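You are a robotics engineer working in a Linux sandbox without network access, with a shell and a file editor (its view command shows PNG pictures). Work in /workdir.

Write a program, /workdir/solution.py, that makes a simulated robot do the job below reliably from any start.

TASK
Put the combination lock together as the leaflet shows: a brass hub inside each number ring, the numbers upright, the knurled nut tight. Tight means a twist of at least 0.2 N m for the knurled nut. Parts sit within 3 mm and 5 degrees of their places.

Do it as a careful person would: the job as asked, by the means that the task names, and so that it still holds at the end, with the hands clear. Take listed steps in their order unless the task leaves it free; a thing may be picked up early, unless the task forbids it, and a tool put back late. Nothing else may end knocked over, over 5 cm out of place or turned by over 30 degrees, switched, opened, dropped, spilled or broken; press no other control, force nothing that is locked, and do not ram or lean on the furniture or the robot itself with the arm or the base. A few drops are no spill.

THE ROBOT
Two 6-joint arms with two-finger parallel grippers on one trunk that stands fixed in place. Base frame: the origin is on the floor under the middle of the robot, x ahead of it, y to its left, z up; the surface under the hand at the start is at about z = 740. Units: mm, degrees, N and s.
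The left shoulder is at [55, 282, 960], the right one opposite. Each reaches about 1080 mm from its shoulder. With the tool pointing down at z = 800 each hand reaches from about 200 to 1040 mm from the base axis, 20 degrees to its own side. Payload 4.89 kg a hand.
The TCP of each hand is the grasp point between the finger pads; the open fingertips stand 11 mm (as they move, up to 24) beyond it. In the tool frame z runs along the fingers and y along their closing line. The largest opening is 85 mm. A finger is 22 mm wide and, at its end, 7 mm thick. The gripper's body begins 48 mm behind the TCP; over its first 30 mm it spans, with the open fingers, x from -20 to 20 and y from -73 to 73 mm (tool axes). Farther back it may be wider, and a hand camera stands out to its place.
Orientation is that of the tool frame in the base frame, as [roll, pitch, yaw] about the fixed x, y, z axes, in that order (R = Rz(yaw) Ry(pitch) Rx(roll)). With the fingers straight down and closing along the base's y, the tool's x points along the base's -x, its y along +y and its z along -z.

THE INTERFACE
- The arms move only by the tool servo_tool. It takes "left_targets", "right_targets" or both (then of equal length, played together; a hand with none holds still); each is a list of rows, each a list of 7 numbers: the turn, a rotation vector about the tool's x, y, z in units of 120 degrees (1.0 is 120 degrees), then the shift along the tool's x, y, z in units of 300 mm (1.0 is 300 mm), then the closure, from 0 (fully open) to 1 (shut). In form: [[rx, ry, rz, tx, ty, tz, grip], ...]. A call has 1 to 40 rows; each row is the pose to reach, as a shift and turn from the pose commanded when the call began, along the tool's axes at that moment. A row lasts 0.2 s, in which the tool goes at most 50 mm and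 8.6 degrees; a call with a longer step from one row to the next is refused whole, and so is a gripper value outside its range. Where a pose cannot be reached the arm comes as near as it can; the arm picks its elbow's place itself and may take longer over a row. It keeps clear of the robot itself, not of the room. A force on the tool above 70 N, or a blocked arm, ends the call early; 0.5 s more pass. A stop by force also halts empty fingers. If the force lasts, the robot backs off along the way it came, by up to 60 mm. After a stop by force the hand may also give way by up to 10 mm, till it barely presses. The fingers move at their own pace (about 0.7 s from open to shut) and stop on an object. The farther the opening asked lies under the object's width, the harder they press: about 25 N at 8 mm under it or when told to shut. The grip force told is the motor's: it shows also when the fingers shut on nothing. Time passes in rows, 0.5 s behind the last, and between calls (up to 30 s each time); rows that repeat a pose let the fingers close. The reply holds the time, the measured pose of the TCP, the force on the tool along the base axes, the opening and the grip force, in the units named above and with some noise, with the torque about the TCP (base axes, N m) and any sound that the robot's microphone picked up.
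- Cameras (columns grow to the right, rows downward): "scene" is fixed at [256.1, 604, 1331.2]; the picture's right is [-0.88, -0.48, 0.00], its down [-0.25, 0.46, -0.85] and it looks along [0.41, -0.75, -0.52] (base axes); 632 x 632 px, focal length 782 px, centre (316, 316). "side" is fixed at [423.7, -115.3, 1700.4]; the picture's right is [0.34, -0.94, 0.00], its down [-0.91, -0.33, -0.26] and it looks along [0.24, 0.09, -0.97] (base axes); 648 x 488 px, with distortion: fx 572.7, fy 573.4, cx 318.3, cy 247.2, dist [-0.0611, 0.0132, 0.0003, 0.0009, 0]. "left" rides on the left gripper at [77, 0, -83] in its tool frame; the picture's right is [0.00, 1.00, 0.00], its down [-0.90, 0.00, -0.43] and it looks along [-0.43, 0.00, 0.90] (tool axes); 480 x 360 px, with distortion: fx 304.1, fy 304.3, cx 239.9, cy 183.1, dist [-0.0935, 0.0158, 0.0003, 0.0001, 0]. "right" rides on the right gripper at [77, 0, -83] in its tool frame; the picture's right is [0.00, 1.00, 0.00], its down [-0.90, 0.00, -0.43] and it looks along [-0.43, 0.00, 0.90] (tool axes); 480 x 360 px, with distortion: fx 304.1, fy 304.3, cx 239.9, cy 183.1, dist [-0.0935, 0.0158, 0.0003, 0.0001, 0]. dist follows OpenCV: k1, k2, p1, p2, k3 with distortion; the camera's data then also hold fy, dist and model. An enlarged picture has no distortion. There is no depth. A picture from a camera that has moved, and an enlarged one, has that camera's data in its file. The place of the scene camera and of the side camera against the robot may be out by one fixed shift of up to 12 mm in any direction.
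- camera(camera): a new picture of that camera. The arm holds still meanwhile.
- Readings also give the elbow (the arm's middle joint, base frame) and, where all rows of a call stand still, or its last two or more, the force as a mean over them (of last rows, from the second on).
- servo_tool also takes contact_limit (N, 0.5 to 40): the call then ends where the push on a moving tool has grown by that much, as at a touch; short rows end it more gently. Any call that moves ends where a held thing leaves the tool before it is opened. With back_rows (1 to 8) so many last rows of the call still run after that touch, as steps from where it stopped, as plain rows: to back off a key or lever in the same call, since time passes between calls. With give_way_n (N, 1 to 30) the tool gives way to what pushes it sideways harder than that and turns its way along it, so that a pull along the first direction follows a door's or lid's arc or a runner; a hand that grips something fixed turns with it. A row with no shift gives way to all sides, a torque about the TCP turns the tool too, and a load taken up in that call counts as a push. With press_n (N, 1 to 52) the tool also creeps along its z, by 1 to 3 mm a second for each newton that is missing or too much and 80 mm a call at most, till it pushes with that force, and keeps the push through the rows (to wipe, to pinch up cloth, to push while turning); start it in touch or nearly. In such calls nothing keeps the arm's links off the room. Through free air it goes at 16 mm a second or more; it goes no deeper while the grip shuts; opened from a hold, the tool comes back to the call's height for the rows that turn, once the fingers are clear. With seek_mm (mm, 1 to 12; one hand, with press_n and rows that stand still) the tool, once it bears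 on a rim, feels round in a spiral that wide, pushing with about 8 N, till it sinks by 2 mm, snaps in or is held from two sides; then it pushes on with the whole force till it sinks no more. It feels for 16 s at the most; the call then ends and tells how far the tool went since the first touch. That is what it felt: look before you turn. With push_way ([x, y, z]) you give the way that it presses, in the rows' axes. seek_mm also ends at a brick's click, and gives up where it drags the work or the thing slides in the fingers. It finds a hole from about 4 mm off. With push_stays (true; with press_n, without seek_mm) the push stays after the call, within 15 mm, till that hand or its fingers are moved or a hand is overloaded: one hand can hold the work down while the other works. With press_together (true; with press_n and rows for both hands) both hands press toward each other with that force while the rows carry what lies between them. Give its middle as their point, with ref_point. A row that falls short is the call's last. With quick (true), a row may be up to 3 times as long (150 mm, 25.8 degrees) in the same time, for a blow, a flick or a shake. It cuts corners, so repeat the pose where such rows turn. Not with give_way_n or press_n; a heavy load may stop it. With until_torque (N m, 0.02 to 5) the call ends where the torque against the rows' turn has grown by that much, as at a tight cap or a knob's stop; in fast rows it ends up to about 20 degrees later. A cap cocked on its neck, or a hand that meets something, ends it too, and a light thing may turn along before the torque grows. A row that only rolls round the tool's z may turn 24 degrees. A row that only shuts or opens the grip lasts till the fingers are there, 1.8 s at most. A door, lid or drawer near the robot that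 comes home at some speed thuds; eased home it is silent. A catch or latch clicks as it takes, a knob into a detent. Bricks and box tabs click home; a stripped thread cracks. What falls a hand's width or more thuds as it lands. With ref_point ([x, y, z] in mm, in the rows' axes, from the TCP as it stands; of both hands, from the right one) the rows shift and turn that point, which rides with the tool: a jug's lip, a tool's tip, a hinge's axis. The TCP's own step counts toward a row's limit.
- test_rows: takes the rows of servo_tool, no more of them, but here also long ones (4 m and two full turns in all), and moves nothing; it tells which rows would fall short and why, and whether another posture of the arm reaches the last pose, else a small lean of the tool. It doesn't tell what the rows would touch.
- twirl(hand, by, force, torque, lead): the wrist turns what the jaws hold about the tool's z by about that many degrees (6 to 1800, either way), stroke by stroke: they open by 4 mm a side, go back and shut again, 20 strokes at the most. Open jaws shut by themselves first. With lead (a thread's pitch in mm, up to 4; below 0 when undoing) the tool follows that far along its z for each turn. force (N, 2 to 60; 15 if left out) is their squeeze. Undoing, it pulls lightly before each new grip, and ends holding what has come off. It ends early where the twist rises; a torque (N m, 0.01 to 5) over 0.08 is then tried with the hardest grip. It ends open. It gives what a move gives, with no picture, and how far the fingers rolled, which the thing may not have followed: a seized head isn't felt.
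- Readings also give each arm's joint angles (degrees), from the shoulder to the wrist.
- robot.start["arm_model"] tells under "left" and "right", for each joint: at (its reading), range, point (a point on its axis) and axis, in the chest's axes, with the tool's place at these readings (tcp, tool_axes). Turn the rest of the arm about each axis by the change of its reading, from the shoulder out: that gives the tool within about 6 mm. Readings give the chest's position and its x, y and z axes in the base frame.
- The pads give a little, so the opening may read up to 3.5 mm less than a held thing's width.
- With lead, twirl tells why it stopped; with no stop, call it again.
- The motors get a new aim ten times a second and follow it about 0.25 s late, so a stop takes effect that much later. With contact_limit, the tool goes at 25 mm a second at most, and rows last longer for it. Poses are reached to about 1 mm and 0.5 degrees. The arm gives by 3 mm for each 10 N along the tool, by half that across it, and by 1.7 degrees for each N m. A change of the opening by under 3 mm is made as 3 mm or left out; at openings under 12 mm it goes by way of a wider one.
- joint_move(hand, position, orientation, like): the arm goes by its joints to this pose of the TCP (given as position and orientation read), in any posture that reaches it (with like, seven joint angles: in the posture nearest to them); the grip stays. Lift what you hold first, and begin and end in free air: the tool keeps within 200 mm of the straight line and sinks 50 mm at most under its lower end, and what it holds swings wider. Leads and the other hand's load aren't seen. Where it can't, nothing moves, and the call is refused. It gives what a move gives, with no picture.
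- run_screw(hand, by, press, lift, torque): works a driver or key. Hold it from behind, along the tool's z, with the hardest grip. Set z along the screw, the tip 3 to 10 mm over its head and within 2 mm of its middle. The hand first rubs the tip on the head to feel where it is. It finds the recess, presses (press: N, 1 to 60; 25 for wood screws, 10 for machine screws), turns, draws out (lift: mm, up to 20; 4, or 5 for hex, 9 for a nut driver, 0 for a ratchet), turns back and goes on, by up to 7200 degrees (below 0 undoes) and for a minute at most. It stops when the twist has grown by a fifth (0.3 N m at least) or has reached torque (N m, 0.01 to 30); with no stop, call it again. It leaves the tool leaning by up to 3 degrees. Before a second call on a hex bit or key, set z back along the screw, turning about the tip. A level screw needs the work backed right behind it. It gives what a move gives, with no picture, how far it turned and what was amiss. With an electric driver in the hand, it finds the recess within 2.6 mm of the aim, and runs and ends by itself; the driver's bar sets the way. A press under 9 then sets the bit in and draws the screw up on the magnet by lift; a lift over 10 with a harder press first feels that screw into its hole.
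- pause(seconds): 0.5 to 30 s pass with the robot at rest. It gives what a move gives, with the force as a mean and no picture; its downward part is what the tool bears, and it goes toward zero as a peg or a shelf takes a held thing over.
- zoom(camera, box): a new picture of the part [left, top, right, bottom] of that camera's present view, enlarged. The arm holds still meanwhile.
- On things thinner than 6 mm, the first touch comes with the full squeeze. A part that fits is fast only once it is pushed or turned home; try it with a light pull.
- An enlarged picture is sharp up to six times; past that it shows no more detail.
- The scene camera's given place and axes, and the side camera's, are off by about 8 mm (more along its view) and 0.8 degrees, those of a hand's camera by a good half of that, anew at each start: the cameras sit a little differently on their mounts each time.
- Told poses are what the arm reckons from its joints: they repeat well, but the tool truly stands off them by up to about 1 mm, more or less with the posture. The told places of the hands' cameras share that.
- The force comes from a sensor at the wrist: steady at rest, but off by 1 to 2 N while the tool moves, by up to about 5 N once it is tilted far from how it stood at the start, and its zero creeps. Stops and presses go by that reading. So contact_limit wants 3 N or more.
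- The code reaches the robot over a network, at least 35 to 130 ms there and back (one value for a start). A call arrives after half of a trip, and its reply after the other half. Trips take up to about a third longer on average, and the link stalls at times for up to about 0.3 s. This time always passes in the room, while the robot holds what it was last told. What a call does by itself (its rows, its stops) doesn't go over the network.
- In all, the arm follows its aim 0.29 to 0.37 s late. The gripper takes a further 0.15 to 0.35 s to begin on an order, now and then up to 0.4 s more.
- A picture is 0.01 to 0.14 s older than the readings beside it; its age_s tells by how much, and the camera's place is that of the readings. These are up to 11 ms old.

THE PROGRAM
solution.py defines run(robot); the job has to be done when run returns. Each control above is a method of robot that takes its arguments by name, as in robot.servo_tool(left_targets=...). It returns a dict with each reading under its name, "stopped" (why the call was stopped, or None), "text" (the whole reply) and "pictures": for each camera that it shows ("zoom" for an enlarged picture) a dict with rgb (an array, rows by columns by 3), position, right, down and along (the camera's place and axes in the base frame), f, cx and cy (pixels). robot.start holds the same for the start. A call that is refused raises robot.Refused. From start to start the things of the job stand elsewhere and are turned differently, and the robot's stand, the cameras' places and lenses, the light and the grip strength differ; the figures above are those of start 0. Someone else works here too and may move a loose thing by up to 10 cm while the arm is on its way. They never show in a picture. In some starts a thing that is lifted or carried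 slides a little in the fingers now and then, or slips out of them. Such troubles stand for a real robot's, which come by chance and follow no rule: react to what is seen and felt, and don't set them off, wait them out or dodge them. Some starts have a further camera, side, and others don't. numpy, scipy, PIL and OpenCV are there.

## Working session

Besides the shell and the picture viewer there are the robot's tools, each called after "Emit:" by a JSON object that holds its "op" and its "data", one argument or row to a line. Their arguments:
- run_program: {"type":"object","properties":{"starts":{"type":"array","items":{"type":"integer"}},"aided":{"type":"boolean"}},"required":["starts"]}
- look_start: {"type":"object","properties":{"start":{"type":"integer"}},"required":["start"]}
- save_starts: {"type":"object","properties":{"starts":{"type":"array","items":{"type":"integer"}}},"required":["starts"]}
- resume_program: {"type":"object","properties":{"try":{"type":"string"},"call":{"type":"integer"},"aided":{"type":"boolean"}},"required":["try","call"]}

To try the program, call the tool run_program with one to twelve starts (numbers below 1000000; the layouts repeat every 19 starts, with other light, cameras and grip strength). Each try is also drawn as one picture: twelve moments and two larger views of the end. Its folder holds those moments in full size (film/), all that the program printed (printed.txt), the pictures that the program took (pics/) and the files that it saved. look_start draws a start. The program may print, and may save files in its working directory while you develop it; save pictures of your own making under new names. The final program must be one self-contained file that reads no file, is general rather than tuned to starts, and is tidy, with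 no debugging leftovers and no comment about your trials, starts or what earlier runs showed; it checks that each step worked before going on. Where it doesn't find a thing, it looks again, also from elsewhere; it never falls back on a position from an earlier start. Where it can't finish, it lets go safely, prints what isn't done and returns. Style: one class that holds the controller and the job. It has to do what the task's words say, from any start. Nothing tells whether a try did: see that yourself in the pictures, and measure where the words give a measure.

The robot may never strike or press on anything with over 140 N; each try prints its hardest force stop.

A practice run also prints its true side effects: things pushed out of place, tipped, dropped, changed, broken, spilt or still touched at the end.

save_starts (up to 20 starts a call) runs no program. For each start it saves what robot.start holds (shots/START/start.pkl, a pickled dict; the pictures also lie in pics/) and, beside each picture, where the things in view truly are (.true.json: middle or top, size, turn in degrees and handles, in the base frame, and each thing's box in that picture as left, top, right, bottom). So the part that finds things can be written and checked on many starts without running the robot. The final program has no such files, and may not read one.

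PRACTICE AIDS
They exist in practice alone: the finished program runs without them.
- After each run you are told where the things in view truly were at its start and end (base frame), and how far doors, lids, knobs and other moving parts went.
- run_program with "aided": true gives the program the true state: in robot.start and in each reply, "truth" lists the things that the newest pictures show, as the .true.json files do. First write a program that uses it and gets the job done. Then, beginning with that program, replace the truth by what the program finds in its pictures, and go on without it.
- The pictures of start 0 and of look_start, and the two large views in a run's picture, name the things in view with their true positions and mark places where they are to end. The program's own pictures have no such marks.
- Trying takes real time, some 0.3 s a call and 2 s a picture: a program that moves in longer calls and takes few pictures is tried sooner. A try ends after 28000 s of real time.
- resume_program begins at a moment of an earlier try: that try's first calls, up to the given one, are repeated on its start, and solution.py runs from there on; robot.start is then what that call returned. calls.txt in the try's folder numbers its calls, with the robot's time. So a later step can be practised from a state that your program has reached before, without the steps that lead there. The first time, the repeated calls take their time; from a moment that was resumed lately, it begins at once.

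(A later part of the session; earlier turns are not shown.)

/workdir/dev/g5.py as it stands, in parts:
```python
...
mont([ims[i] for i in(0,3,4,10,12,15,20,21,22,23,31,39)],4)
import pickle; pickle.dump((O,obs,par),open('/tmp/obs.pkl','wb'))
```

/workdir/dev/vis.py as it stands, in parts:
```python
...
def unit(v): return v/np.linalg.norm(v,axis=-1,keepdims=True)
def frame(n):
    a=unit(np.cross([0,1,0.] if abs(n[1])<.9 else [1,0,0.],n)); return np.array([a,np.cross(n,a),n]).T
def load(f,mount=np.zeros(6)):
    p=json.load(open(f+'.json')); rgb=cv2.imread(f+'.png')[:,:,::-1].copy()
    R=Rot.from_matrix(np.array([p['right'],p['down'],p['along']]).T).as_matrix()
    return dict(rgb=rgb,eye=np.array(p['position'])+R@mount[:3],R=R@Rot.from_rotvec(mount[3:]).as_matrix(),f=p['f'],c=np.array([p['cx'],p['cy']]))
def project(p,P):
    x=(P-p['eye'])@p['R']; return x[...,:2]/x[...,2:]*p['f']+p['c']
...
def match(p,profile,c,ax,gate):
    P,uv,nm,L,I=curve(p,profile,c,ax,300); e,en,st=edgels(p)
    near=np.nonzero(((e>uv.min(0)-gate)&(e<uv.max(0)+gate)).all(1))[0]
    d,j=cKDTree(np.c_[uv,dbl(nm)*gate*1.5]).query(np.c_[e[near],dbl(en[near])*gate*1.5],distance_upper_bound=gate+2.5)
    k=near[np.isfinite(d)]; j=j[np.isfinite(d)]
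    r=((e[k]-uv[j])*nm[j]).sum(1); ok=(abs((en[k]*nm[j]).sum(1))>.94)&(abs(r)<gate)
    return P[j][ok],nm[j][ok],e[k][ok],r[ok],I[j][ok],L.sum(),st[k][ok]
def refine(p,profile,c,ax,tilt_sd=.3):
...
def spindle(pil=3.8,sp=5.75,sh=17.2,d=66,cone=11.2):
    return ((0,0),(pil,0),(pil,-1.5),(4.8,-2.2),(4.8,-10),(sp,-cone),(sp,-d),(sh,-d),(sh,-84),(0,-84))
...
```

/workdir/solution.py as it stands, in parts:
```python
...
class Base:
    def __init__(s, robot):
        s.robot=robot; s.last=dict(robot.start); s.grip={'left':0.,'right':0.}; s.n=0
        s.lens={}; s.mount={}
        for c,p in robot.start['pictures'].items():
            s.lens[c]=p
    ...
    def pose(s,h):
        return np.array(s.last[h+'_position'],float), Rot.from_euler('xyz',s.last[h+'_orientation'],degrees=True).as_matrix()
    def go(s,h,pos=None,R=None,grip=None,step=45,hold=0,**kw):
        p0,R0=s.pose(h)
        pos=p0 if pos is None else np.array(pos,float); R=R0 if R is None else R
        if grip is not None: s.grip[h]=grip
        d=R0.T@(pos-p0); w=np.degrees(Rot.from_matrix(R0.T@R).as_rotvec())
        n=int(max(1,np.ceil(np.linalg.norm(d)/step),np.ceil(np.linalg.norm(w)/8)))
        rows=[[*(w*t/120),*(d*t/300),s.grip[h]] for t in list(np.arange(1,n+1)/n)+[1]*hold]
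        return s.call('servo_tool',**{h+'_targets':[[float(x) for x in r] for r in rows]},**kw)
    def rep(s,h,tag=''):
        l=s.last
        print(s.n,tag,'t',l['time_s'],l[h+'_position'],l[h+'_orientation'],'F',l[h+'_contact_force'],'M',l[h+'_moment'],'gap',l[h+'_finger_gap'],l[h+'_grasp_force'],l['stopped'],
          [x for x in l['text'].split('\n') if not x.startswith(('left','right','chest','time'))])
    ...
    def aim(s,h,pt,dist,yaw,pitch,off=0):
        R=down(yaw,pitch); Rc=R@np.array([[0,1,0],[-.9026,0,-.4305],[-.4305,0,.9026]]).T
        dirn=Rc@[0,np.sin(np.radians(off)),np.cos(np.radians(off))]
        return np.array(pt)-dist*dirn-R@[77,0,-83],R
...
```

View /tmp/m.png

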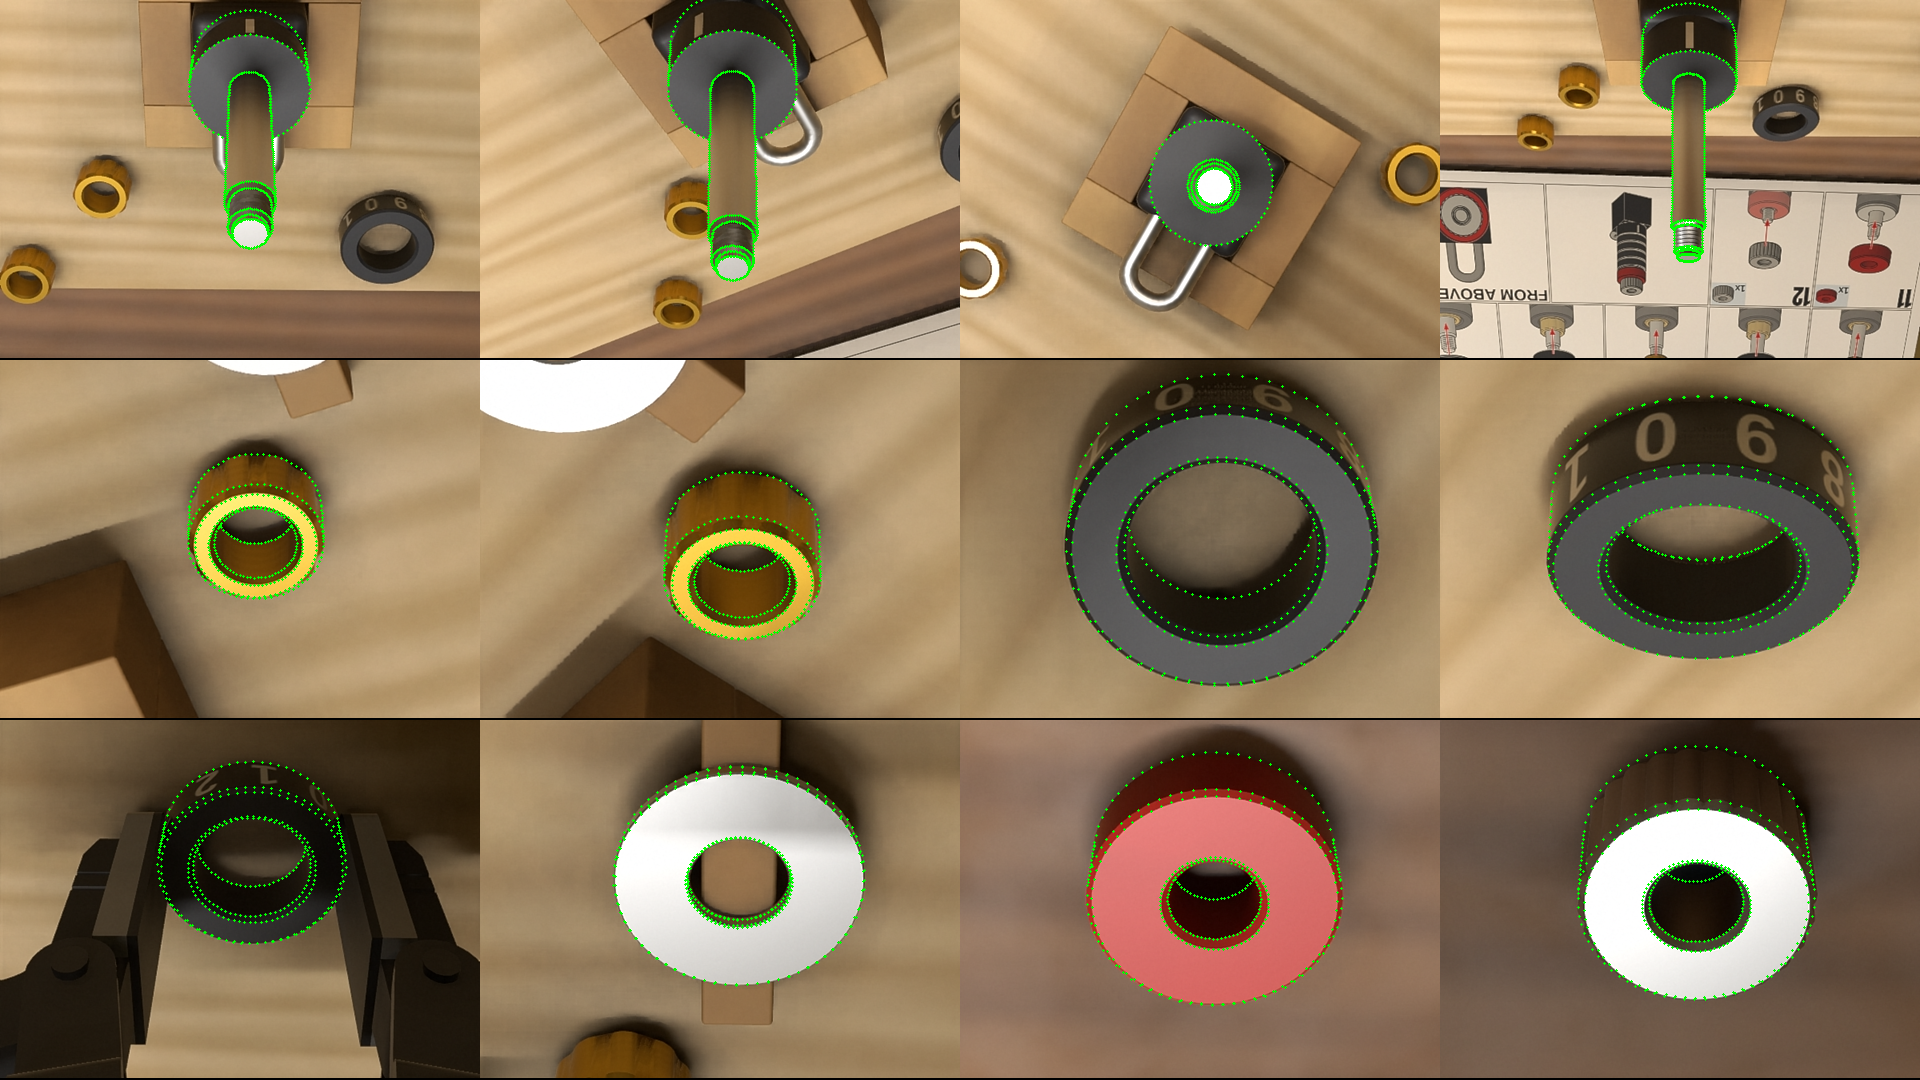

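```bash
cd /workdir && cat > dev/g6.py <<'E'
from vis import *
import pickle
from scipy.optimize import least_squares
O,obs,par=pickle.load(open('/tmp/obs.pkl','rb'))
prof=lambda k,v:(spindle if k=='tip' else annulus)(*[float(x) for x in v])
# shape: keep the face's outer radius as gauge
def shape_step(k,fixed):
    v=par[k]; free=[i for i in range(5) if i not in fixed]; A=[];B=[]
    H=np.eye(len(free))*1.;b=np.zeros(len(free))
    for o in obs:
        if o[0]!=k: continue
        _,p,c,ax=o; pr=prof(k,v); c,ax,sc=refine(p,pr,c,ax); o[2:]=c,ax
        s=p['f']/np.linalg.norm(c-p['eye']); gate=max(.22*s,1.5)
        P,nm,e,r,I,L,st=match(p,pr,c,ax,gate); F=frame(ax); uv=project(p,P); loc=(P-c)@F; er=unit(loc*[1,1,0])@F.T
        moves=[np.eye(3)[i] for i in range(3)]+[np.cross(F[:,i],P-c) for i in range(2)]
        for i in free:
            v2=v.copy(); v2[i]+=1; d=(np.array(prof(k,v2))-np.array(pr))[I%100]; d[I>=100,1]=0
            moves.append(er*d[:,:1]+ax*d[:,1:])
        J=np.stack([((project(p,P+1e-3*m)-uv)*nm).sum(1)*1e3 for m in moves],1); w=(1-(r/gate)**2)**2/s**2
        h=J.T@(J*w[:,None]); g=J.T@(w*r); K=h[5:,:5]@np.linalg.inv(h[:5,:5]); H+=h[5:,5:]-K@h[:5,5:]; b+=g[5:]-K@g[:5]
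    v[free]+=np.linalg.solve(H,b)*1.3
for it in range(7):
    for k in par: shape_step(k,[2] if k=='tip' else [1])
for k in par: print(k,par[k])
keys=list(par); ob=[o for o in obs if not(o[0]=='ring' and o[1]['f']<1700)]
def f(x,show=False):
    r=[]
    for k,p,c,ax in ob:
        j=keys.index(k); sc=1+x[7+4*j]; q=(c-p['eye'])@p['R']*sc*[1,1,1+x[6]]
        M=Rot.from_rotvec(x[3:6]).as_matrix()
        w=p['eye']+p['R']@(x[:3]+M@q); a=p['R']@M@p['R'].T@ax
        r+=[(w-x[8+4*j:11+4*j])/.4,np.degrees(a[:2])/.5]
        if show: print(k,r[-2]*.4,r[-1]*.5,end=' | ')
    return np.concatenate(r)
x0=np.concatenate([np.zeros(7)]+[[0,*O[k][0]] for k in keys])
s=least_squares(f,x0,loss='soft_l1',x_scale='jac'); x=s.x; print(x[:3],np.degrees(x[3:6]),'f',round(x[6],4),np.median(abs(s.fun)))
for j,k in enumerate(keys): print(k,round(x[7+4*j],4),x[8+4*j:11+4*j],par[k]*(1+x[7+4*j]))
f(x,True)
E
python3 dev/g6.py
```

```text
hub [ 9.98  9.1   6.82  6.09 10.48]
ring [17.36 16.55 11.5  10.54 10.51]
washer [15.85 15.66  6.5   6.56  1.95]
collar [17.29 16.52  7.15  6.16 11.54]
nut [13.33 12.46  5.86  5.1  13.93]
tip [ 3.84  5.7  17.2  66.13 11.28]
[ 1.85  3.93 -7.77] [ 0.64 -0.68  0.53] f 0.0009 0.21037253955835433
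hub 0.046 [613.75 187.7  754.91] [10.44  9.52  7.13  6.37 10.96]
ring 0.0396 [688.9  262.55 754.8 ] [18.04 17.21 11.96 10.96 10.93]
washer 0.0397 [570.76 204.72 759.33] [16.48 16.28  6.76  6.82  2.03]
collar 0.0397 [454.93  89.36 746.35] [17.98 17.18  7.43  6.41 12.  ]
nut 0.0444 [458.37 252.21 747.22] [13.92 13.01  6.12  5.32 14.55]
tip 0.0457 [650.72 129.68 867.92] [ 4.01  5.96 17.99 69.15 11.79]
tip [-0.15 -0.06  0.06] [-0.25 -0.01] | tip [-0.06 -0.02 -0.27] [-0.12  0.07] | tip [-0.18  0.03 -0.08] [-0.19 -0.19] | tip [ 0.04 -0.07 -0.31] [-0.31  0.14] | tip [-0.13  0.16  0.87] [0.08 0.02] | tip [ 0.14  0.14 -0.44] [-0.04 -0.25] | tip [ 0.01 -0.11  0.12] [-0.1  -0.14] | tip [-0.1  -0.03  0.25] [-0.04 -0.15] | tip [-0.27  0.19  0.47] [0.07 0.05] | tip [-0.04 -0.06 -0.25] [-0.29 -0.06] | tip [ 1.15 -0.12 -0.87] [-0.31 -0.11] | tip [ 0.37 -0.03  0.96] [ 0.2 -0. ] | hub [-0.09  0.16  0.05] [ 0.14 -0.06] | hub [ 0.03 -0.03 -0.06] [ 0.03 -0.07] | hub [-0.06 -0.02  0.14] [-0.   -0.09] | hub [ 0.21  0.03 -0.28] [ 0.07 -0.12] | hub [-0.03  0.02 -0.13] [ 0.08 -0.44] | hub [-0.03 -0.19 -0.03] [0.13 0.04] | hub [0.02 0.24 0.42] [ 0.16 -0.08] | hub [-0.03 -0.21 -0.03] [0.18 0.04] | ring [-0.03 -0.    0.02] [ 0.21 -0.21] | ring [ 0.03  0.   -0.02] [ 0.2  -0.21] | washer [ 0.09 -0.15  0.05] [0.1  0.05] | washer [0.02 0.   0.06] [-0.01 -0.3 ] | washer [ 0.03  0.15 -0.23] [-0.16  0.21] | washer [-0.1  -0.03 -0.11] [-0.01 -0.03] | washer [0.04 0.21 0.42] [-1.15 -2.16] | washer [ 0.08  0.   -0.03] [0.11 0.29] | washer [-0.22 -0.03  0.14] [ 0.13 -0.26] | washer [ 0.02 -0.14 -0.2 ] [0.05 0.07] | collar [ 0.07  0.15 -0.1 ] [-0.05 -0.04] | collar [-0.13 -0.05 -0.07] [-0.09  0.03] | collar [-0.09  0.   -0.09] [-0.05 -0.13] | collar [-0.1  -0.02 -0.09] [0.03 0.03] | collar [0.13 0.12 0.14] [-0.44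 -0.26] | collar [0.11 0.03 0.08] [ 0.06 -0.27] | collar [ 0.   -0.14  0.08] [0.03 0.13] | collar [ 0.01 -0.07  0.06] [ 0.1  -0.08] | nut [-0.07  0.1   0.24] [0.03 0.02] | nut [ 0.1  -0.    0.02] [ 0.21 -0.1 ] | nut [ 0.03  0.03 -0.44] [-0.08 -0.32] | nut [-0.11  0.27  0.07] [ 0.2  -0.13] | nut [0.22 0.07 0.31] [ 0.14 -0.24] | nut [-0.37  0.02  0.07] [0.17 0.03] | nut [ 0.08 -0.36 -0.53] [-0.35  0.6 ] | nut [ 0.06 -0.19  0.  ] [ 0.02 -0.04] | 
```

```bash
cd /workdir && cat > dev/main.py <<'E'
"""Puts the combination lock together: four hubs and rings, washer, collar and knurled nut.

Every part, and the barrel too, is a turned shape. Its outline is fitted to the edges in
enlarged hand-camera pictures, which gives its place on the bench, in the fingers and on
the spindle. Units are mm, degrees, N and N m.
"""
from functools import lru_cache
from itertools import product
from types import SimpleNamespace

import cv2
import numpy as np
from scipy.ndimage import gaussian_filter1d
from scipy.optimize import least_squares
from scipy.spatial import cKDTree
from scipy.spatial.transform import Rotation

UP = np.array([0.0, 0.0, 1.0])
HANDS = {"left": 1, "right": -1}

# Outer radius, outer and inner radius of the flat face, bore radius, height.
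SHAPES = {
    "hub": (10.4, 9.5, 7.15, 6.37, 11.0),
    "ring": (18.0, 17.2, 11.95, 10.95, 11.0),
    "washer": (16.33, 16.33, 6.74, 6.74, 1.9),
    "collar": (18.0, 17.2, 7.42, 6.4, 12.0),
    "nut": (13.9, 13.0, 6.12, 5.3, 14.0),
}
# The leaflet's order, with the height of each part's seat over the barrel's shoulder.
STEPS = [(kind, 11.0 * level) for level in range(4) for kind in ("hub", "ring")]
STEPS += [("washer", 44.0), ("collar", 46.0), ("nut", 58.0)]

SPINDLE_LENGTH = 69.0
BOARD_SIZE = np.array([240.0, 540.0])
BOARD_THICKNESS = 9.0
TIP_OVER_BOARD = 118.5
TABLE_Z = 740.0
LEAFLET_WIDTH, LEAFLET_DEPTH, LEAFLET_HEIGHT = 420.0, 193.0, 265.0
THREAD_PITCH = 1.5
NUT_TORQUE = 0.4

FULL_OPENING = 85.0
FINGER_ROOM = 9.0
MAX_LEAN = 45.0
GOOD_FIT = 0.36
ATTEMPTS = 10


class LockAssembler:
    """The controller of both arms and the job that they do."""

    def __init__(self, robot):
        self.robot = robot
        self.reading = dict(robot.start)
        self.aim = {hand: self.pose(hand) for hand in HANDS}
        self.opening = {hand: FULL_OPENING for hand in HANDS}
        self.lens = {hand: self.read_lens(hand) for hand in HANDS}
        self.mount = {hand: np.zeros(6) for hand in HANDS}
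        self.active = None
        self.held = None
        self.tip = None
        self.tip_z = {hand: TABLE_Z + BOARD_THICKNESS + TIP_OVER_BOARD for hand in HANDS}
        self.board_axes = np.eye(2)
        self.leaflet = None
        self.washer_bar = None
        self.parts = []
        self.done = 0

    # ------------------------------------------------------------------ geometry

    @staticmethod
    def unit(v):
        return v / np.linalg.norm(v, axis=-1, keepdims=True)

    @staticmethod
    def turn(rotvec):
        return Rotation.from_rotvec(rotvec, degrees=True).as_matrix()

    @staticmethod
    def rotvec(matrix):
        return Rotation.from_matrix(matrix).as_rotvec(degrees=True)

    @staticmethod
    def angle(a, b):
        return np.degrees(np.arccos(np.clip(a @ b, -1, 1)))

    def frame(self, axis):
        """Axes whose third one is the given direction."""
        x = self.unit(np.cross([0, 1, 0] if abs(axis[1]) < 0.9 else [1, 0, 0], axis))
        return np.column_stack([x, np.cross(axis, x), axis])

    def down(self, yaw=0.0, lean=0.0):
        """Tool axes with the fingers down; a positive lean lowers the camera's side."""
        return self.turn(yaw * UP) @ self.turn([0, -lean, 0]) @ np.diag([-1.0, 1.0, -1.0])

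    @staticmethod
    def lean_for(axis):
        """The lean of the hand that sets upright an axis given in the tool frame."""
        return np.degrees(np.arctan2(-axis[0], -axis[2]))

    @staticmethod
    def fingertip(opening):
        """How far the fingertips stand beyond the TCP."""
        return np.sqrt(57.15 ** 2 - (opening / 2 - 6.1) ** 2) - 33.15

    # -------------------------------------------------------------------- motion

    def call(self, control, **arguments):
        reply = getattr(self.robot, control)(**arguments)
        self.reading.update(reply)
        return reply

    def pose(self, hand):
        axes = Rotation.from_euler("xyz", self.reading[hand + "_orientation"], degrees=True)
        return np.array(self.reading[hand + "_position"], float), axes.as_matrix()

    @staticmethod
    def reaches(hand, position, axes):
        """Whether the arm gets to this pose without stretching its elbow out."""
        wrist = position - 242 * axes[:, 2] - [60, 420 * HANDS[hand], 960]
        out = np.sqrt(max(wrist[:2] @ wrist[:2] - 137 ** 2, 1))
        heading = np.arctan2(wrist[1], wrist[0]) + HANDS[hand] * np.arctan2(137, out)
        link = np.array([-axes[2, 2], axes[:2, 2] @ [np.cos(heading), np.sin(heading)]])
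        span = np.linalg.norm([out, wrist[2]] - 100 * link / np.linalg.norm(link))
        return 250 < span < 800

    def move(self, hand, position, axes=None, step=45.0, **options):
        """Moves in a straight line. Returns True if a touch that was asked for ended it."""
        start, start_axes = self.aim[hand]
        axes = start_axes if axes is None else axes
        shift = (position - start) @ start_axes
        twist = self.rotvec(start_axes.T @ axes)
        count = np.ceil(max(np.linalg.norm(shift) / step, np.linalg.norm(twist) / 8, 1))
        count = int(min(count, 39))
        closure = float(np.clip(1 - self.opening[hand] / FULL_OPENING, 0, 1))
        rows = [[*(twist * part / 120).tolist(), *(shift * part / 300).tolist(), closure]
                for part in np.minimum(np.arange(1, count + 2) / count, 1)]
        stopped = self.call("servo_tool", **{hand + "_targets": rows}, **options)["stopped"]
        got, got_axes = self.aim[hand] = self.pose(hand)
        if stopped:
            if options and "as was asked" in stopped:
                return True
            raise RuntimeError(stopped)
        miss, tilt = got - position, self.rotvec(axes.T @ got_axes)
        if np.linalg.norm(miss) > 4 or np.linalg.norm(tilt) > 3:
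            raise RuntimeError(f"the {hand} arm fell short of its aim")
        # Each move ends a little off at random, so the readings only trim the known aim.
        self.aim[hand] = position + 0.25 * miss, axes @ self.turn(0.25 * tilt)
        return False

    def set_fingers(self, hand, opening):
        self.opening[hand] = opening
        row = [0.0] * 6 + [float(np.clip(1 - opening / FULL_OPENING, 0, 1))]
        self.call("servo_tool", **{hand + "_targets": [row] * 2})

    def rise(self, hand):
        """Goes straight up until the fingers and what they hold clear the spindle."""
        position = self.aim[hand][0]
        lack = self.tip_z[hand] + 50 - position[2]
        if lack > 3:
            self.move(hand, position + lack * UP, step=25)

    def travel(self, hand, position, axes):
        """Goes up, across and down, with the other hand out of the way."""
        if self.active not in (None, hand):
            self.park(self.active)
        self.active = hand
        self.rise(hand)
        lack = max(self.tip_z[hand] + 50 - position[2], 0)
        self.move(hand, position + lack * UP, axes)
        if lack:
            self.move(hand, position, step=20)

    def park(self, hand):
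        self.rise(hand)
        self.move(hand, np.array([430, 470 * HANDS[hand], 1050]), self.down())
        self.active = None

    def hands_for(self, point):
        """The free hands, or the one that holds a part; the handier one first."""
        if self.held:
            return [self.held.hand]
        return sorted(HANDS, key=lambda hand: -HANDS[hand] * point[1] - 60 * (hand == self.active))

    def view(self, point, height, yaw=0.0):
        """Brings a hand over a point so that its camera sees it, and returns that hand."""
        for lean, hand in product((0, 10, 20, 30), self.hands_for(point)):
            axes = self.down(yaw, lean)
            position = point - height * axes[:, 2]
            if self.reaches(hand, position, axes):
                self.travel(hand, position, axes)
                return hand
        raise RuntimeError("a place to be looked at is out of reach")

    # ------------------------------------------------------------------ pictures

    def read_lens(self, hand):
        """The hand camera's lens and its given place in the tool frame."""
        picture = self.robot.start["pictures"].get(hand)
        picture = picture or self.call("camera", camera=hand)["pictures"][hand]
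        position, axes = self.pose(hand)
        view = np.column_stack([picture[name] for name in ("right", "down", "along")])
        return SimpleNamespace(
            eye=(picture["position"] - position) @ axes, axes=axes.T @ view, f=picture["f"],
            centre=np.array([picture["cx"], picture["cy"]]), bend=picture.get("dist", [0, 0]),
            size=np.array(picture["rgb"].shape[1::-1], float))

    def shoot(self, hand, point, radius):
        """An enlarged picture of what lies within a radius of a point, with its edges."""
        lens, mount = self.lens[hand], self.mount[hand]
        position, axes = self.pose(hand)
        local = (((point - position) @ axes - lens.eye) @ lens.axes - mount[:3]) @ self.turn(mount[3:])
        slope = local[:2] / local[2]
        spread = slope @ slope
        middle = lens.centre + lens.f * slope * (1 + lens.bend[0] * spread + lens.bend[1] * spread ** 2)
        half = lens.size * np.clip(radius * lens.f / local[2] / lens.size[1], 1 / 12, 1 / 2)
        middle = np.clip(middle, half, lens.size - half)
        box = np.clip([middle - half, middle + half], 0, lens.size).ravel().tolist()
        return self.develop(self.call("zoom", camera=hand, box=box)["pictures"]["zoom"], mount)

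    def develop(self, raw, mount):
        given = np.column_stack([raw[name] for name in ("right", "down", "along")])
        given = Rotation.from_matrix(given).as_matrix()
        picture = SimpleNamespace(
            rgb=np.ascontiguousarray(raw["rgb"]), f=raw["f"], centre=np.array([raw["cx"], raw["cy"]]),
            given_eye=np.array(raw["position"], float), given_axes=given,
            eye=raw["position"] + given @ mount[:3], axes=given @ self.turn(mount[3:]))
        picture.edges, picture.normals, picture.contrast = self.find_edges(picture.rgb)
        return picture

    @staticmethod
    def gradient(rgb, blur):
        """The steepest colour channel's gradient, with dark tones stretched."""
        tones = cv2.GaussianBlur(np.sqrt(rgb.astype(np.float32) + 6), (0, 0), blur)
        gx, gy = cv2.Sobel(tones, -1, 1, 0) / 8, cv2.Sobel(tones, -1, 0, 1) / 8
        channel = (gx * gx + gy * gy).argmax(2)[..., None]
        return [np.take_along_axis(g, channel, 2)[..., 0] for g in (gx, gy)]

    def find_edges(self, rgb):
        """Edge points to a fraction of a pixel, their normals (to the light) and contrast."""
        gx, gy = self.gradient(rgb, 1.0)
        y, x = np.nonzero(cv2.Canny((gx * 1000).astype(np.int16), (gy * 1000).astype(np.int16),
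                                    70, 140, L2gradient=True))
        points, normals = np.column_stack([x, y]), self.unit(np.column_stack([gx[y, x], gy[y, x]]))
        before, at, after = [map_coordinates(np.hypot(gx, gy), (points + side * normals).T[::-1], order=1)
                             for side in (-1, 0, 1)]
        peak = (before - after) / (2 * np.minimum(before + after - 2 * at, -1e-6))
        return points + normals * np.clip(peak, -0.7, 0.7)[:, None], normals, at

    @staticmethod
    def project(picture, points):
        local = (points - picture.eye) @ picture.axes
        return local[..., :2] / local[..., 2:] * picture.f + picture.centre

    @staticmethod
    def to_plane(picture, pixels, z):
        rays = np.insert((pixels - picture.centre) / picture.f, 2, 1, axis=-1) @ picture.axes.T
        return picture.eye + rays * (z - picture.eye[2]) / np.minimum(rays[..., 2:], -0.05)

    def flat_edges(self, picture, z):
        """The picture's edges laid on a level plane: places, normals and lengths there."""
        places = self.to_plane(picture, picture.edges, z)[:, :2]
        along, across = [self.to_plane(picture, picture.edges + step, z)[:, :2] - places
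                         for step in (picture.normals[:, ::-1] * [1, -1], picture.normals)]
        normals = self.unit(along[:, ::-1] * [1, -1] + 1e-9)
        normals *= np.sign((normals * across).sum(1))[:, None]
        return places, normals, np.minimum(np.linalg.norm(along, axis=1), 4)

    # ------------------------------------------------------ fitting turned shapes

    @staticmethod
    def part_profile(kind):
        """The corners (radius, height) of a part's section, about its middle."""
        radius, outer, inner, bore, height = SHAPES[kind]
        top = [(bore, height / 2 - inner + bore), (inner, height / 2),
               (outer, height / 2), (radius, height / 2 - radius + outer)]
        return tuple(dict.fromkeys(top + [(r, -z) for r, z in reversed(top)]))

    def barrel_profile(self):
        """The section of as much of the barrel as is still bare, about the spindle's tip."""
        bare = SPINDLE_LENGTH - STEPS[self.done][1] - 11 * (STEPS[self.done][0] == "ring")
        corners = [(0, 0), (4, 0), (4, -1.5), (5, -2.3), (5, -10.5)]
        if bare > 12:
            corners += [(5.97, -11.8), (5.97, -bare)]
        if not self.done:
            corners += [(18, -bare), (18, -87)]
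        return tuple(corners + [(0, corners[-1][1])])

    @staticmethod
    @lru_cache(maxsize=None)
    def solid(profile):
        """A mask of the section's inside, in cells of 0.05 mm, starting 100 mm down."""
        mask = np.zeros((2400, 400), np.uint8)
        cv2.fillPoly(mask, [np.round((np.array(profile) + [0, 100]) * 20).astype(np.int32)], 1)
        return cv2.erode(mask, np.ones((3, 3), np.uint8)) > 0

    def outline(self, picture, profile, centre, axis, count):
        """Points on the shape's visible edges: in space, in pixels, their normals, lengths."""
        axes = self.frame(axis)
        eye = (picture.eye - centre) @ axes
        around = np.linspace(0, 2 * np.pi, count, endpoint=False)
        spokes = np.column_stack([np.cos(around), np.sin(around), 0 * around])
        away, points, steps = np.hypot(*eye[:2]), [], []
        for (r, z), (next_r, next_z) in zip(profile, profile[1:] + profile[:1]):
            if r > 0:
                points.append(r * spokes + z * UP)
                steps.append(np.cross(UP, spokes) * r * 2 * np.pi / count)
            if r == next_r and z - next_z > 3 and 0 < r < away:
                heights = np.linspace(z, next_z, int((z - next_z) * count / 60))[:, None] * UP
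                for side in np.arctan2(eye[1], eye[0]) + np.arccos(r / away) * np.array([-1, 1]):
                    points.append(heights + [r * np.cos(side), r * np.sin(side), 0])
                    steps.append(np.broadcast_to(heights[1] - heights[0], heights.shape))
        points, steps = np.vstack(points), np.vstack(steps)
        rays = points[:, None] + self.unit(eye - points)[:, None] * np.geomspace(0.4, 70, 26)[:, None]
        rows = np.clip(rays[..., 2] * 20 + 2000.5, 0, 2399).astype(int)
        columns = np.minimum(np.hypot(rays[..., 0], rays[..., 1]) * 20 + 0.5, 399).astype(int)
        seen = ~self.solid(profile)[rows, columns].any(1)
        points = centre + points[seen] @ axes.T
        pixels = self.project(picture, points)
        along = self.project(picture, points + steps[seen] @ axes.T) - pixels + 1e-9
        return points, pixels, self.unit(along[:, ::-1] * [1, -1]), np.linalg.norm(along, axis=1)

    @staticmethod
    def doubled(normals):
        """Directions at twice their angle, so that opposite ones count as the same."""
        x, y = normals.T
        return np.column_stack([x * x - y * y, 2 * x * y])

    def search(self, picture, profile, centre, axes, reach, depths):
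        """Slides the outline over the picture; gives (score, centre, axis), best first."""
        distance = np.linalg.norm(centre - picture.eye)
        scale = min(1, 2.6 * distance / picture.f)
        small = SimpleNamespace(eye=picture.eye, axes=picture.axes, f=picture.f * scale,
                                centre=(picture.centre + 0.5) * scale - 0.5)
        gx, gy = self.gradient(cv2.resize(picture.rgb, None, fx=scale, fy=scale,
                                          interpolation=cv2.INTER_AREA), 0.7)
        field = np.dstack([gx * gx - gy * gy, 2 * gx * gy]) / (gx * gx + gy * gy + 0.04)[..., None]
        border, span, found = 500, int(reach * small.f / distance) + 1, []
        field = cv2.copyMakeBorder(cv2.GaussianBlur(field, (0, 0), 0.7), *[border] * 4, cv2.BORDER_CONSTANT)
        for axis, depth in product(axes, depths):
            guess = centre + self.unit(centre - picture.eye) * depth
            _, pixels, normals, lengths = self.outline(small, profile, guess, axis, 120)
            cells = np.round(pixels).astype(int)
            width, height = np.ptp(cells, axis=0) + 1
            template = np.zeros((height, width, 2), np.float32)
            np.add.at(template, tuple((cells - cells.min(0)).T[::-1]),
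                      self.doubled(normals) * lengths[:, None] / lengths.sum())
            x, y = cells.min(0) - span + border
            window = field[max(y, 0):y + height + 2 * span, max(x, 0):x + width + 2 * span]
            if window.shape[:2] == (height + 2 * span, width + 2 * span):
                _, score, _, at = cv2.minMaxLoc(cv2.matchTemplate(window, template, cv2.TM_CCORR))
                size = (guess - picture.eye) @ picture.axes[:, 2] / small.f
                found.append((score, guess + picture.axes[:, :2] @ np.subtract(at, span) * size, axis))
        return sorted(found, key=lambda entry: -entry[0])

    def refine(self, picture, profile, centre, axis, tilt_play):
        """Pulls the outline onto the edges; the score is the share of it that lies on one."""
        first_axis, scale = axis, picture.f / np.linalg.norm(centre - picture.eye)
        for width in (1, 0.8, 0.6, 0.45, 0.35, 0.25, 0.2, 0.15, 0.12, 0.12):
            gate = max(width * scale, 0.9)
            points, pixels, normals, lengths = self.outline(picture, profile, centre, axis, 300)
            distance, match = cKDTree(np.hstack([pixels, self.doubled(normals) * gate * 1.5])).query(
                np.hstack([picture.edges, self.doubled(picture.normals) * gate * 1.5]),
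                distance_upper_bound=gate + 2.5)
            edge = np.flatnonzero(np.isfinite(distance))
            match = match[edge]
            error = ((picture.edges[edge] - pixels[match]) * normals[match]).sum(1)
            keep = (abs(error) < gate) & (abs((picture.normals[edge] * normals[match]).sum(1)) > 0.94)
            if keep.sum() < 20:
                return SimpleNamespace(centre=centre, axis=axis, score=0.0)
            edge, match, error = edge[keep], match[keep], error[keep]
            hinges = self.frame(axis)[:, :2].T
            motions = [*np.eye(3), *(np.cross(hinge, points[match] - centre) for hinge in hinges)]
            slopes = np.column_stack([
                ((self.project(picture, points[match] + 1e-3 * motion) - pixels[match])
                 * normals[match]).sum(1) * 1e3 for motion in motions])
            closeness = 1 - (error / gate) ** 2
            weights = closeness ** 2 * np.minimum(picture.contrast[edge] / 0.4, 1) / (20 * gate)
            stiffness = np.radians(tilt_play) ** -2
            change = np.linalg.solve(
                slopes.T @ (slopes * weights[:, None]) + np.diag([0.01] * 3 + [stiffness] * 2),
                slopes.T @ (weights * error) + np.r_[0, 0, 0, hinges @ np.cross(axis, first_axis) * stiffness])
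            centre = centre + change[:3]
            axis = self.unit(axis + np.cross(change[3:] @ hinges, axis))
        return SimpleNamespace(centre=centre, axis=axis, score=closeness.sum() / lengths.sum())

    def locate(self, picture, profile, centre, axes, reach, depths=(-4, 0, 4), tilt_play=15.0):
        """The best fit of a shape near a guess, or None."""
        fits = [self.refine(picture, profile, guess, axis, tilt_play)
                for _, guess, axis in self.search(picture, profile, centre, axes, reach, depths)[:4]]
        best = max(fits, key=lambda fit: fit.score, default=None)
        return best if best and best.score > GOOD_FIT else None

    def axes_near(self, axis, spread, spacing):
        """Directions that cover a cone round an axis."""
        axes = self.frame(axis)
        return [axis] + [
            axes @ self.turn(around * UP) @ self.turn([0, tilt, 0]) @ UP
            for tilt in np.arange(spacing, spread + 1, spacing)
            for around in np.linspace(0, 360, int(360 * np.sin(np.radians(tilt)) / spacing) + 1, endpoint=False)]

    # ----------------------------------------------------------------- the bench

    def board_z(self, hand):
        return self.tip_z[hand] - TIP_OVER_BOARD

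    def on_board(self, points):
        """Level coordinates along the board's short and long side, from the spindle."""
        return (points[..., :2] - self.tip[:2]) @ self.board_axes

    def from_board(self, x, y, z):
        return np.append(self.tip[:2] + self.board_axes @ [x, y], z)

    @staticmethod
    def line_votes(edges, direction):
        """For each offset from -1500 to 1500 mm, the length of edge that faces a direction."""
        places, normals, weights = edges
        facing = normals @ direction > 0.97
        votes = np.histogram(places[facing] @ direction, np.arange(-1500.5, 1501), weights=weights[facing])[0]
        return gaussian_filter1d(votes, 2.0) * 5

    def find_board(self, picture, z):
        """The middle and the axes of the light rectangle of the board's size."""
        places, normals, lengths = self.flat_edges(picture, z)
        edges = places, normals, lengths * np.minimum(picture.contrast / 0.5, 1)

        def fit(yaw):
            axes = self.turn(yaw * UP)[:2, :2]
            votes = [np.sqrt(np.roll(self.line_votes(edges, direction), half)
                             * np.roll(self.line_votes(edges, -direction)[::-1], -half))
                     for direction, half in zip(axes.T, (BOARD_SIZE / 2).astype(int))]
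            return sum(v.max() for v in votes), axes @ [v.argmax() - 1500 for v in votes], axes

        rough = max(range(-90, 90), key=lambda yaw: fit(yaw)[0])
        return max(map(fit, rough + np.linspace(-1, 1, 21)), key=lambda entry: entry[0])[1:]

    def find_leaflet(self, picture, z):
        """The leaflet's front foot: the strongest long edge from dark to light beyond the board."""
        places, normals, lengths = self.flat_edges(picture, z)
        beyond = self.on_board(places)[:, 0]
        beyond = (beyond > BOARD_SIZE[0] / 2 + 10) & (beyond < 400)
        edges = places, normals, lengths * picture.contrast * beyond
        frames = [self.board_axes @ self.turn(yaw * UP)[:2, :2] for yaw in np.arange(-25, 25, 0.25)]
        axes = max(frames, key=lambda axes: self.line_votes(edges, axes[:, 0]).max())
        front = self.line_votes(edges, axes[:, 0]).argmax() - 1500
        across, along = (places @ axes).T
        foot = (abs(across - front) < 3) & (normals @ axes[:, 0] > 0.97) & beyond
        if lengths[foot].sum() < 120:
            return None
        low, high = np.percentile(along[foot], [1, 99])
        return SimpleNamespace(axes=axes, front=front, low=min(low, high - LEAFLET_WIDTH),
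                               high=max(high, low + LEAFLET_WIDTH))

    def find_lock(self):
        """Finds the board from high up, the barrel in its middle and the leaflet behind it."""
        spots = [(570, 80), (570, -150), (570, 300), (430, 0), (700, 0)]
        if self.tip is not None:
            spots.insert(0, self.tip[:2] - [70, 0])
        for spot in spots:
            hand = self.view(np.array([*spot, TABLE_Z]), 450)
            overview = self.shoot(hand, np.array([*spot, TABLE_Z]), 1000)
            middle, axes = self.find_board(overview, self.board_z(hand))
            guess = np.append(middle, self.tip_z[hand])
            if not any(self.reaches(arm, guess + 80 * UP, self.down()) for arm in HANDS):
                continue
            seer = self.view(guess, 90)
            fit = self.locate(self.shoot(seer, guess - 30 * UP, 50), self.barrel_profile(), guess,
                              [UP], 25, range(-18, 19, 6), tilt_play=0.5)
            if fit:
                self.tip, self.board_axes = fit.centre, axes
                self.leaflet = self.find_leaflet(overview, self.board_z(hand) - BOARD_THICKNESS)
                return
        raise RuntimeError("the lock barrel was not found")

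    def calibrate(self, hand):
        """Learns how the hand's camera truly sits by looking at the barrel from several sides."""
        sights, tip = [], self.tip
        for yaw, lean, height, aside in ((0, 0, 60, 0), (80, 0, 55, 30), (-80, 0, 55, -30), (-30, 38, 70, 0),
                                         (30, 38, 70, 0), (0, 0, 170, 80), (0, 10, 170, -80), (0, -15, 60, 0)):
            axes = self.down(yaw, lean)
            position = tip + axes @ [-15, aside, -height]
            if not self.reaches(hand, position, axes):
                continue
            self.travel(hand, position, axes)
            picture = self.shoot(hand, tip - 30 * UP, 42)
            fit = self.locate(picture, self.barrel_profile(), tip, [UP], 18, range(-15, 16, 5))
            if fit:
                sights.append((picture, (fit.centre - picture.eye) @ picture.axes, fit.axis @ picture.axes))
                result = least_squares(self.calibration_errors, np.r_[self.mount[hand], tip, 0, 0],
                                       args=(sights,), loss="soft_l1")
                self.mount[hand], tip = result.x[:6], result.x[6:9]
        if len(sights) < 4 or np.median(abs(result.fun)) > 1.5:
            raise RuntimeError(f"the {hand} camera could not be calibrated")
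        self.tip, self.tip_z[hand] = tip, tip[2]

    def calibration_errors(self, values, sights):
        mount, tip, lean = values[:6], values[6:9], values[9:]
        errors = [mount / [8, 8, 12, 1, 1, 1], lean / 0.3]
        for picture, place, axis in sights:
            axes = picture.given_axes @ self.turn(mount[3:])
            miss = picture.given_eye + picture.given_axes @ mount[:3] + axes @ place - tip
            errors += [miss @ axes / [0.25, 0.25, 0.5], (np.degrees((axes @ axis)[:2]) - lean) / 0.2]
        return np.concatenate(errors)

    def identify(self, picture, guess, kinds):
        """Which part lies near a place, flat or any other way up, or None."""
        for axes in ([UP], self.axes_near(UP, 90, 11.25)):
            fits = {kind: self.locate(picture, self.part_profile(kind), guess, axes, 16, (0,)) for kind in kinds}
            fits = [SimpleNamespace(kind=kind, **vars(fit)) for kind, fit in fits.items()
                    if fit and -12 < fit.centre[2] - guess[2] < 35]
            best = max(fits, key=lambda fit: fit.score, default=None)
            if best and (best.score > 0.55 or len(axes) > 1):
                return best
        return None

    def missing(self):
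        """The kinds of which fewer loose parts are known than the job still needs."""
        needed = [kind for kind, _ in STEPS[self.done:]]
        known = [part.kind for part in self.parts]
        return [kind for kind in SHAPES if known.count(kind) < needed.count(kind)]

    def scan(self, x, y, yaw):
        """Looks over one patch of the bench and examines each cluster of unexplained edges."""
        spot = self.from_board(x, y, self.tip[2] - TIP_OVER_BOARD)
        hand = self.view(spot, 345, yaw)
        picture = self.shoot(hand, spot, 135)
        places, normals, lengths = self.flat_edges(picture, spot[2])
        local = self.on_board(places)
        rim = (abs(abs(local) - BOARD_SIZE / 2) < 5) & (abs(normals @ self.board_axes) > 0.95)
        lock = [self.from_board(a, b, spot[2] + c) for a, b, c in product((-39, 39), (-39, 39), (0, 33))]
        lock += [self.tip + [a, b, 2] for a, b in product((-8, 8), repeat=2)]
        lock = cv2.convexHull(self.project(picture, np.array(lock)).astype(np.float32))
        clear = [cv2.pointPolygonTest(lock, tuple(pixel), False) < 0 for pixel in picture.edges.tolist()]
        keep = np.array(clear, bool) & ~rim.any(1) & (self.leaflet_rise(places, 5) <= 0)
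        weights = (lengths * np.clip((picture.contrast - 0.2) / 0.3, 0, 1))[keep]
        places = places[keep]
        for _ in range(14):
            for part in self.parts:
                shadow = self.to_plane(picture, self.project(picture, part.centre), spot[2])[:2]
                weights[np.linalg.norm(places - shadow, axis=1) < SHAPES[part.kind][0] + 6] = 0
            places, weights = places[weights > 0], weights[weights > 0]
            groups = cKDTree(places).query_ball_point(places, 24)
            group = max(groups, key=lambda group: weights[group].sum(), default=[])
            if weights[group].sum() < 22 or not self.missing():
                return
            guess = np.append(np.average(places[group], 0, weights[group]), spot[2] + 2)
            part = self.identify(self.shoot(hand, guess, 36), guess, self.missing())
            weights[np.linalg.norm(places - guess[:2], axis=1) < (12 if part else 24)] = 0
            if part and all(np.linalg.norm((part.centre - other.centre)[:2]) > 12 for other in self.parts):
                self.parts.append(part)
                if part.kind == "washer" and 6 < part.centre[2] - spot[2] < 16 and self.washer_bar is None:
                    self.washer_bar = self.on_board(part.centre)

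    def survey(self):
        """Finds the parts that are missing: round the board, then from other sides and farther out."""
        near = [(75, 140), (-150, 140), (-150, -140), (75, -140)]
        far = [(75, -330), (-150, -330), (-300, -150), (-300, 150), (-150, 330), (75, 330)]
        patches = [(*spot, 0) for spot in near] + [(x, 0, 0) for x in (75, -150)]
        patches += [(*spot, 0) for spot in far] + [(*spot, yaw) for yaw in (60, -60) for spot in near]
        for patch in patches:
            if self.missing():
                self.scan(*patch)

    # ------------------------------------------------------------ planning grasps

    def leaflet_rise(self, points, margin):
        """How high the leaflet's tent stands over the table at these points."""
        if self.leaflet is None:
            return np.zeros(len(points))
        across, along = (points[:, :2] @ self.leaflet.axes).T
        inward = LEAFLET_DEPTH / 2 + margin - abs(across - self.leaflet.front - LEAFLET_DEPTH / 2)
        within = (along > self.leaflet.low - 10 - margin) & (along < self.leaflet.high + 10 + margin)
        return np.maximum(inward, 0) * within * LEAFLET_HEIGHT / (LEAFLET_DEPTH / 2)

    def relief(self, points, margin, ignore=None):
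        """The height over the board of whatever stands within a margin of each point."""
        local = self.on_board(points)
        heights = self.leaflet_rise(points, margin + 2) - BOARD_THICKNESS
        blocks = [((0, 0), BOARD_SIZE / 2, 0), ((0, 0), (37, 37), 27), ((0, 0), (48, 13), 35)]
        if self.washer_bar is not None:
            blocks.append((self.washer_bar, (28, 6), 9))
        for middle, half, top in blocks:
            heights = np.maximum(heights, np.where((abs(local - middle) - half).max(1) < margin, top, -99))
        shoulder = TIP_OVER_BOARD - SPINDLE_LENGTH
        posts = [((0, 0), 7, TIP_OVER_BOARD), ((0, 0), 19, shoulder + STEPS[self.done][1] + 11)]
        for part in self.parts:
            if part is not ignore:
                radius, height = SHAPES[part.kind][0], SHAPES[part.kind][4]
                top = part.centre[2] + radius * np.hypot(*part.axis[:2]) + height / 2 * abs(part.axis[2])
                posts.append((self.on_board(part.centre), radius + 2, top + 2 - self.tip[2] + TIP_OVER_BOARD))
        for middle, radius, top in posts:
            heights = np.maximum(heights, np.where(np.hypot(*(local - middle).T) < radius + margin, top, -99))
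        return heights

    def hand_points(self, kind):
        """Points that fill the hand as it shuts on a part, and the clearance that each wants."""
        radius = SHAPES[kind][0]
        wide, tip = radius + FINGER_ROOM / 2, self.fingertip(2 * radius)
        boxes = [((-11, 11), (radius, wide + 7.5), (tip - 15, tip), 3.5, 1.0),
                 ((-11, 11), (radius, wide + 14.5), (tip - 38, tip - 5), 5.5, 1.5),
                 ((-19, 19), (0, wide + 32), (-45, tip - 39), 9, 3.5),
                 ((-20, 20), (0, 73), (-105, -45), 10, 3.5),
                 ((-40, 40), (0, 40), (-300, -105), 14, 4),
                 ((-58, -30), (0, 22), (-126, -85), 10, 4),
                 ((38, 101), (0, 15), (-130, -86), 10, 4)]
        points = np.array([(*point, margin) for *spans, pitch, margin in boxes for point in product(
            *(np.linspace(low, high, int((high - low) / pitch) + 2) for low, high in spans))])
        points = np.vstack([points, points * [1, -1, 1, 1]])
        return points[:, :3], points[:, 3]

    def lowest(self, body, position, axes, slack, ignore=None):
        """The least height of the TCP over the board at which the hand touches nothing."""
        points = body[0] @ axes.T
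        return (self.relief(position + points, body[1] * slack, ignore) - points[:, 2]).max()

    @staticmethod
    def pad_cover(kind, centre, axis, tip):
        """The share of a part's height that lies well on the pads; all in the tool frame."""
        line = centre + np.linspace(-0.45, 0.45, 19)[:, None] * SHAPES[kind][4] * axis
        return np.mean((abs(line[:, 0]) < 9) & (line[:, 2] < tip - 0.3))

    def plan_grasp(self, part):
        """The best way down onto a part, across its axis and clear of everything else."""
        kind, body = part.kind, self.hand_points(part.kind)
        tip, height = self.fingertip(2 * SHAPES[kind][0]), SHAPES[kind][4]
        if np.hypot(*part.axis[:2]) < 0.12:
            axis, yaws = UP * np.sign(part.axis[2]), range(-100, 101, 10)
        else:
            axis, heading = part.axis, np.degrees(np.arctan2(part.axis[1], part.axis[0]))
            yaws = [yaw for yaw in (heading - 180, heading, heading + 180) if abs(yaw) < 112]
        if kind != "ring" and axis[2] < 0:
            axis = -axis
        options = []
        for yaw in yaws:
            aligned = -self.lean_for(axis @ self.down(yaw))
            leans = {*np.arange(-MAX_LEAN, MAX_LEAN + 1, 7.5), np.clip(aligned, -MAX_LEAN, MAX_LEAN)}
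            for lean, offset, slack in product(leans, (0, -2, 2, -4, 4, -6, 6, -8, 8), (2.5, 1.2)):
                askew = abs(self.lean_for(axis @ self.down(yaw, lean)))
                cost = askew / (3 if kind == "nut" else 10) + abs(offset) / 3 + abs(yaw) / 100 + (slack < 2)
                options.append((cost, yaw, lean, offset, slack))
        best = None
        for cost, yaw, lean, offset, slack in sorted(options):
            if best and cost >= best.cost:
                break
            axes = self.down(yaw, lean)
            depth = height / 2 - 2 if kind != "washer" else 4
            position = part.centre + axes @ [offset, 0, depth - tip]
            hands = [hand for hand in self.hands_for(position)
                     if all(self.reaches(hand, position + lift * UP, axes) for lift in (0, 150))]
            if not hands:
                continue
            floor = self.board_z(hands[0]) + self.lowest(body, position, axes, slack, part)
            position[2] = max(position[2], floor + (1.8 if kind != "washer" else 0.2))
            cover = self.pad_cover(kind, (part.centre - position) @ axes, axis @ axes, tip)
            cost += 8 * max(0.8 - cover, 0)
            if cover > 0.35 and not (best and cost >= best.cost):
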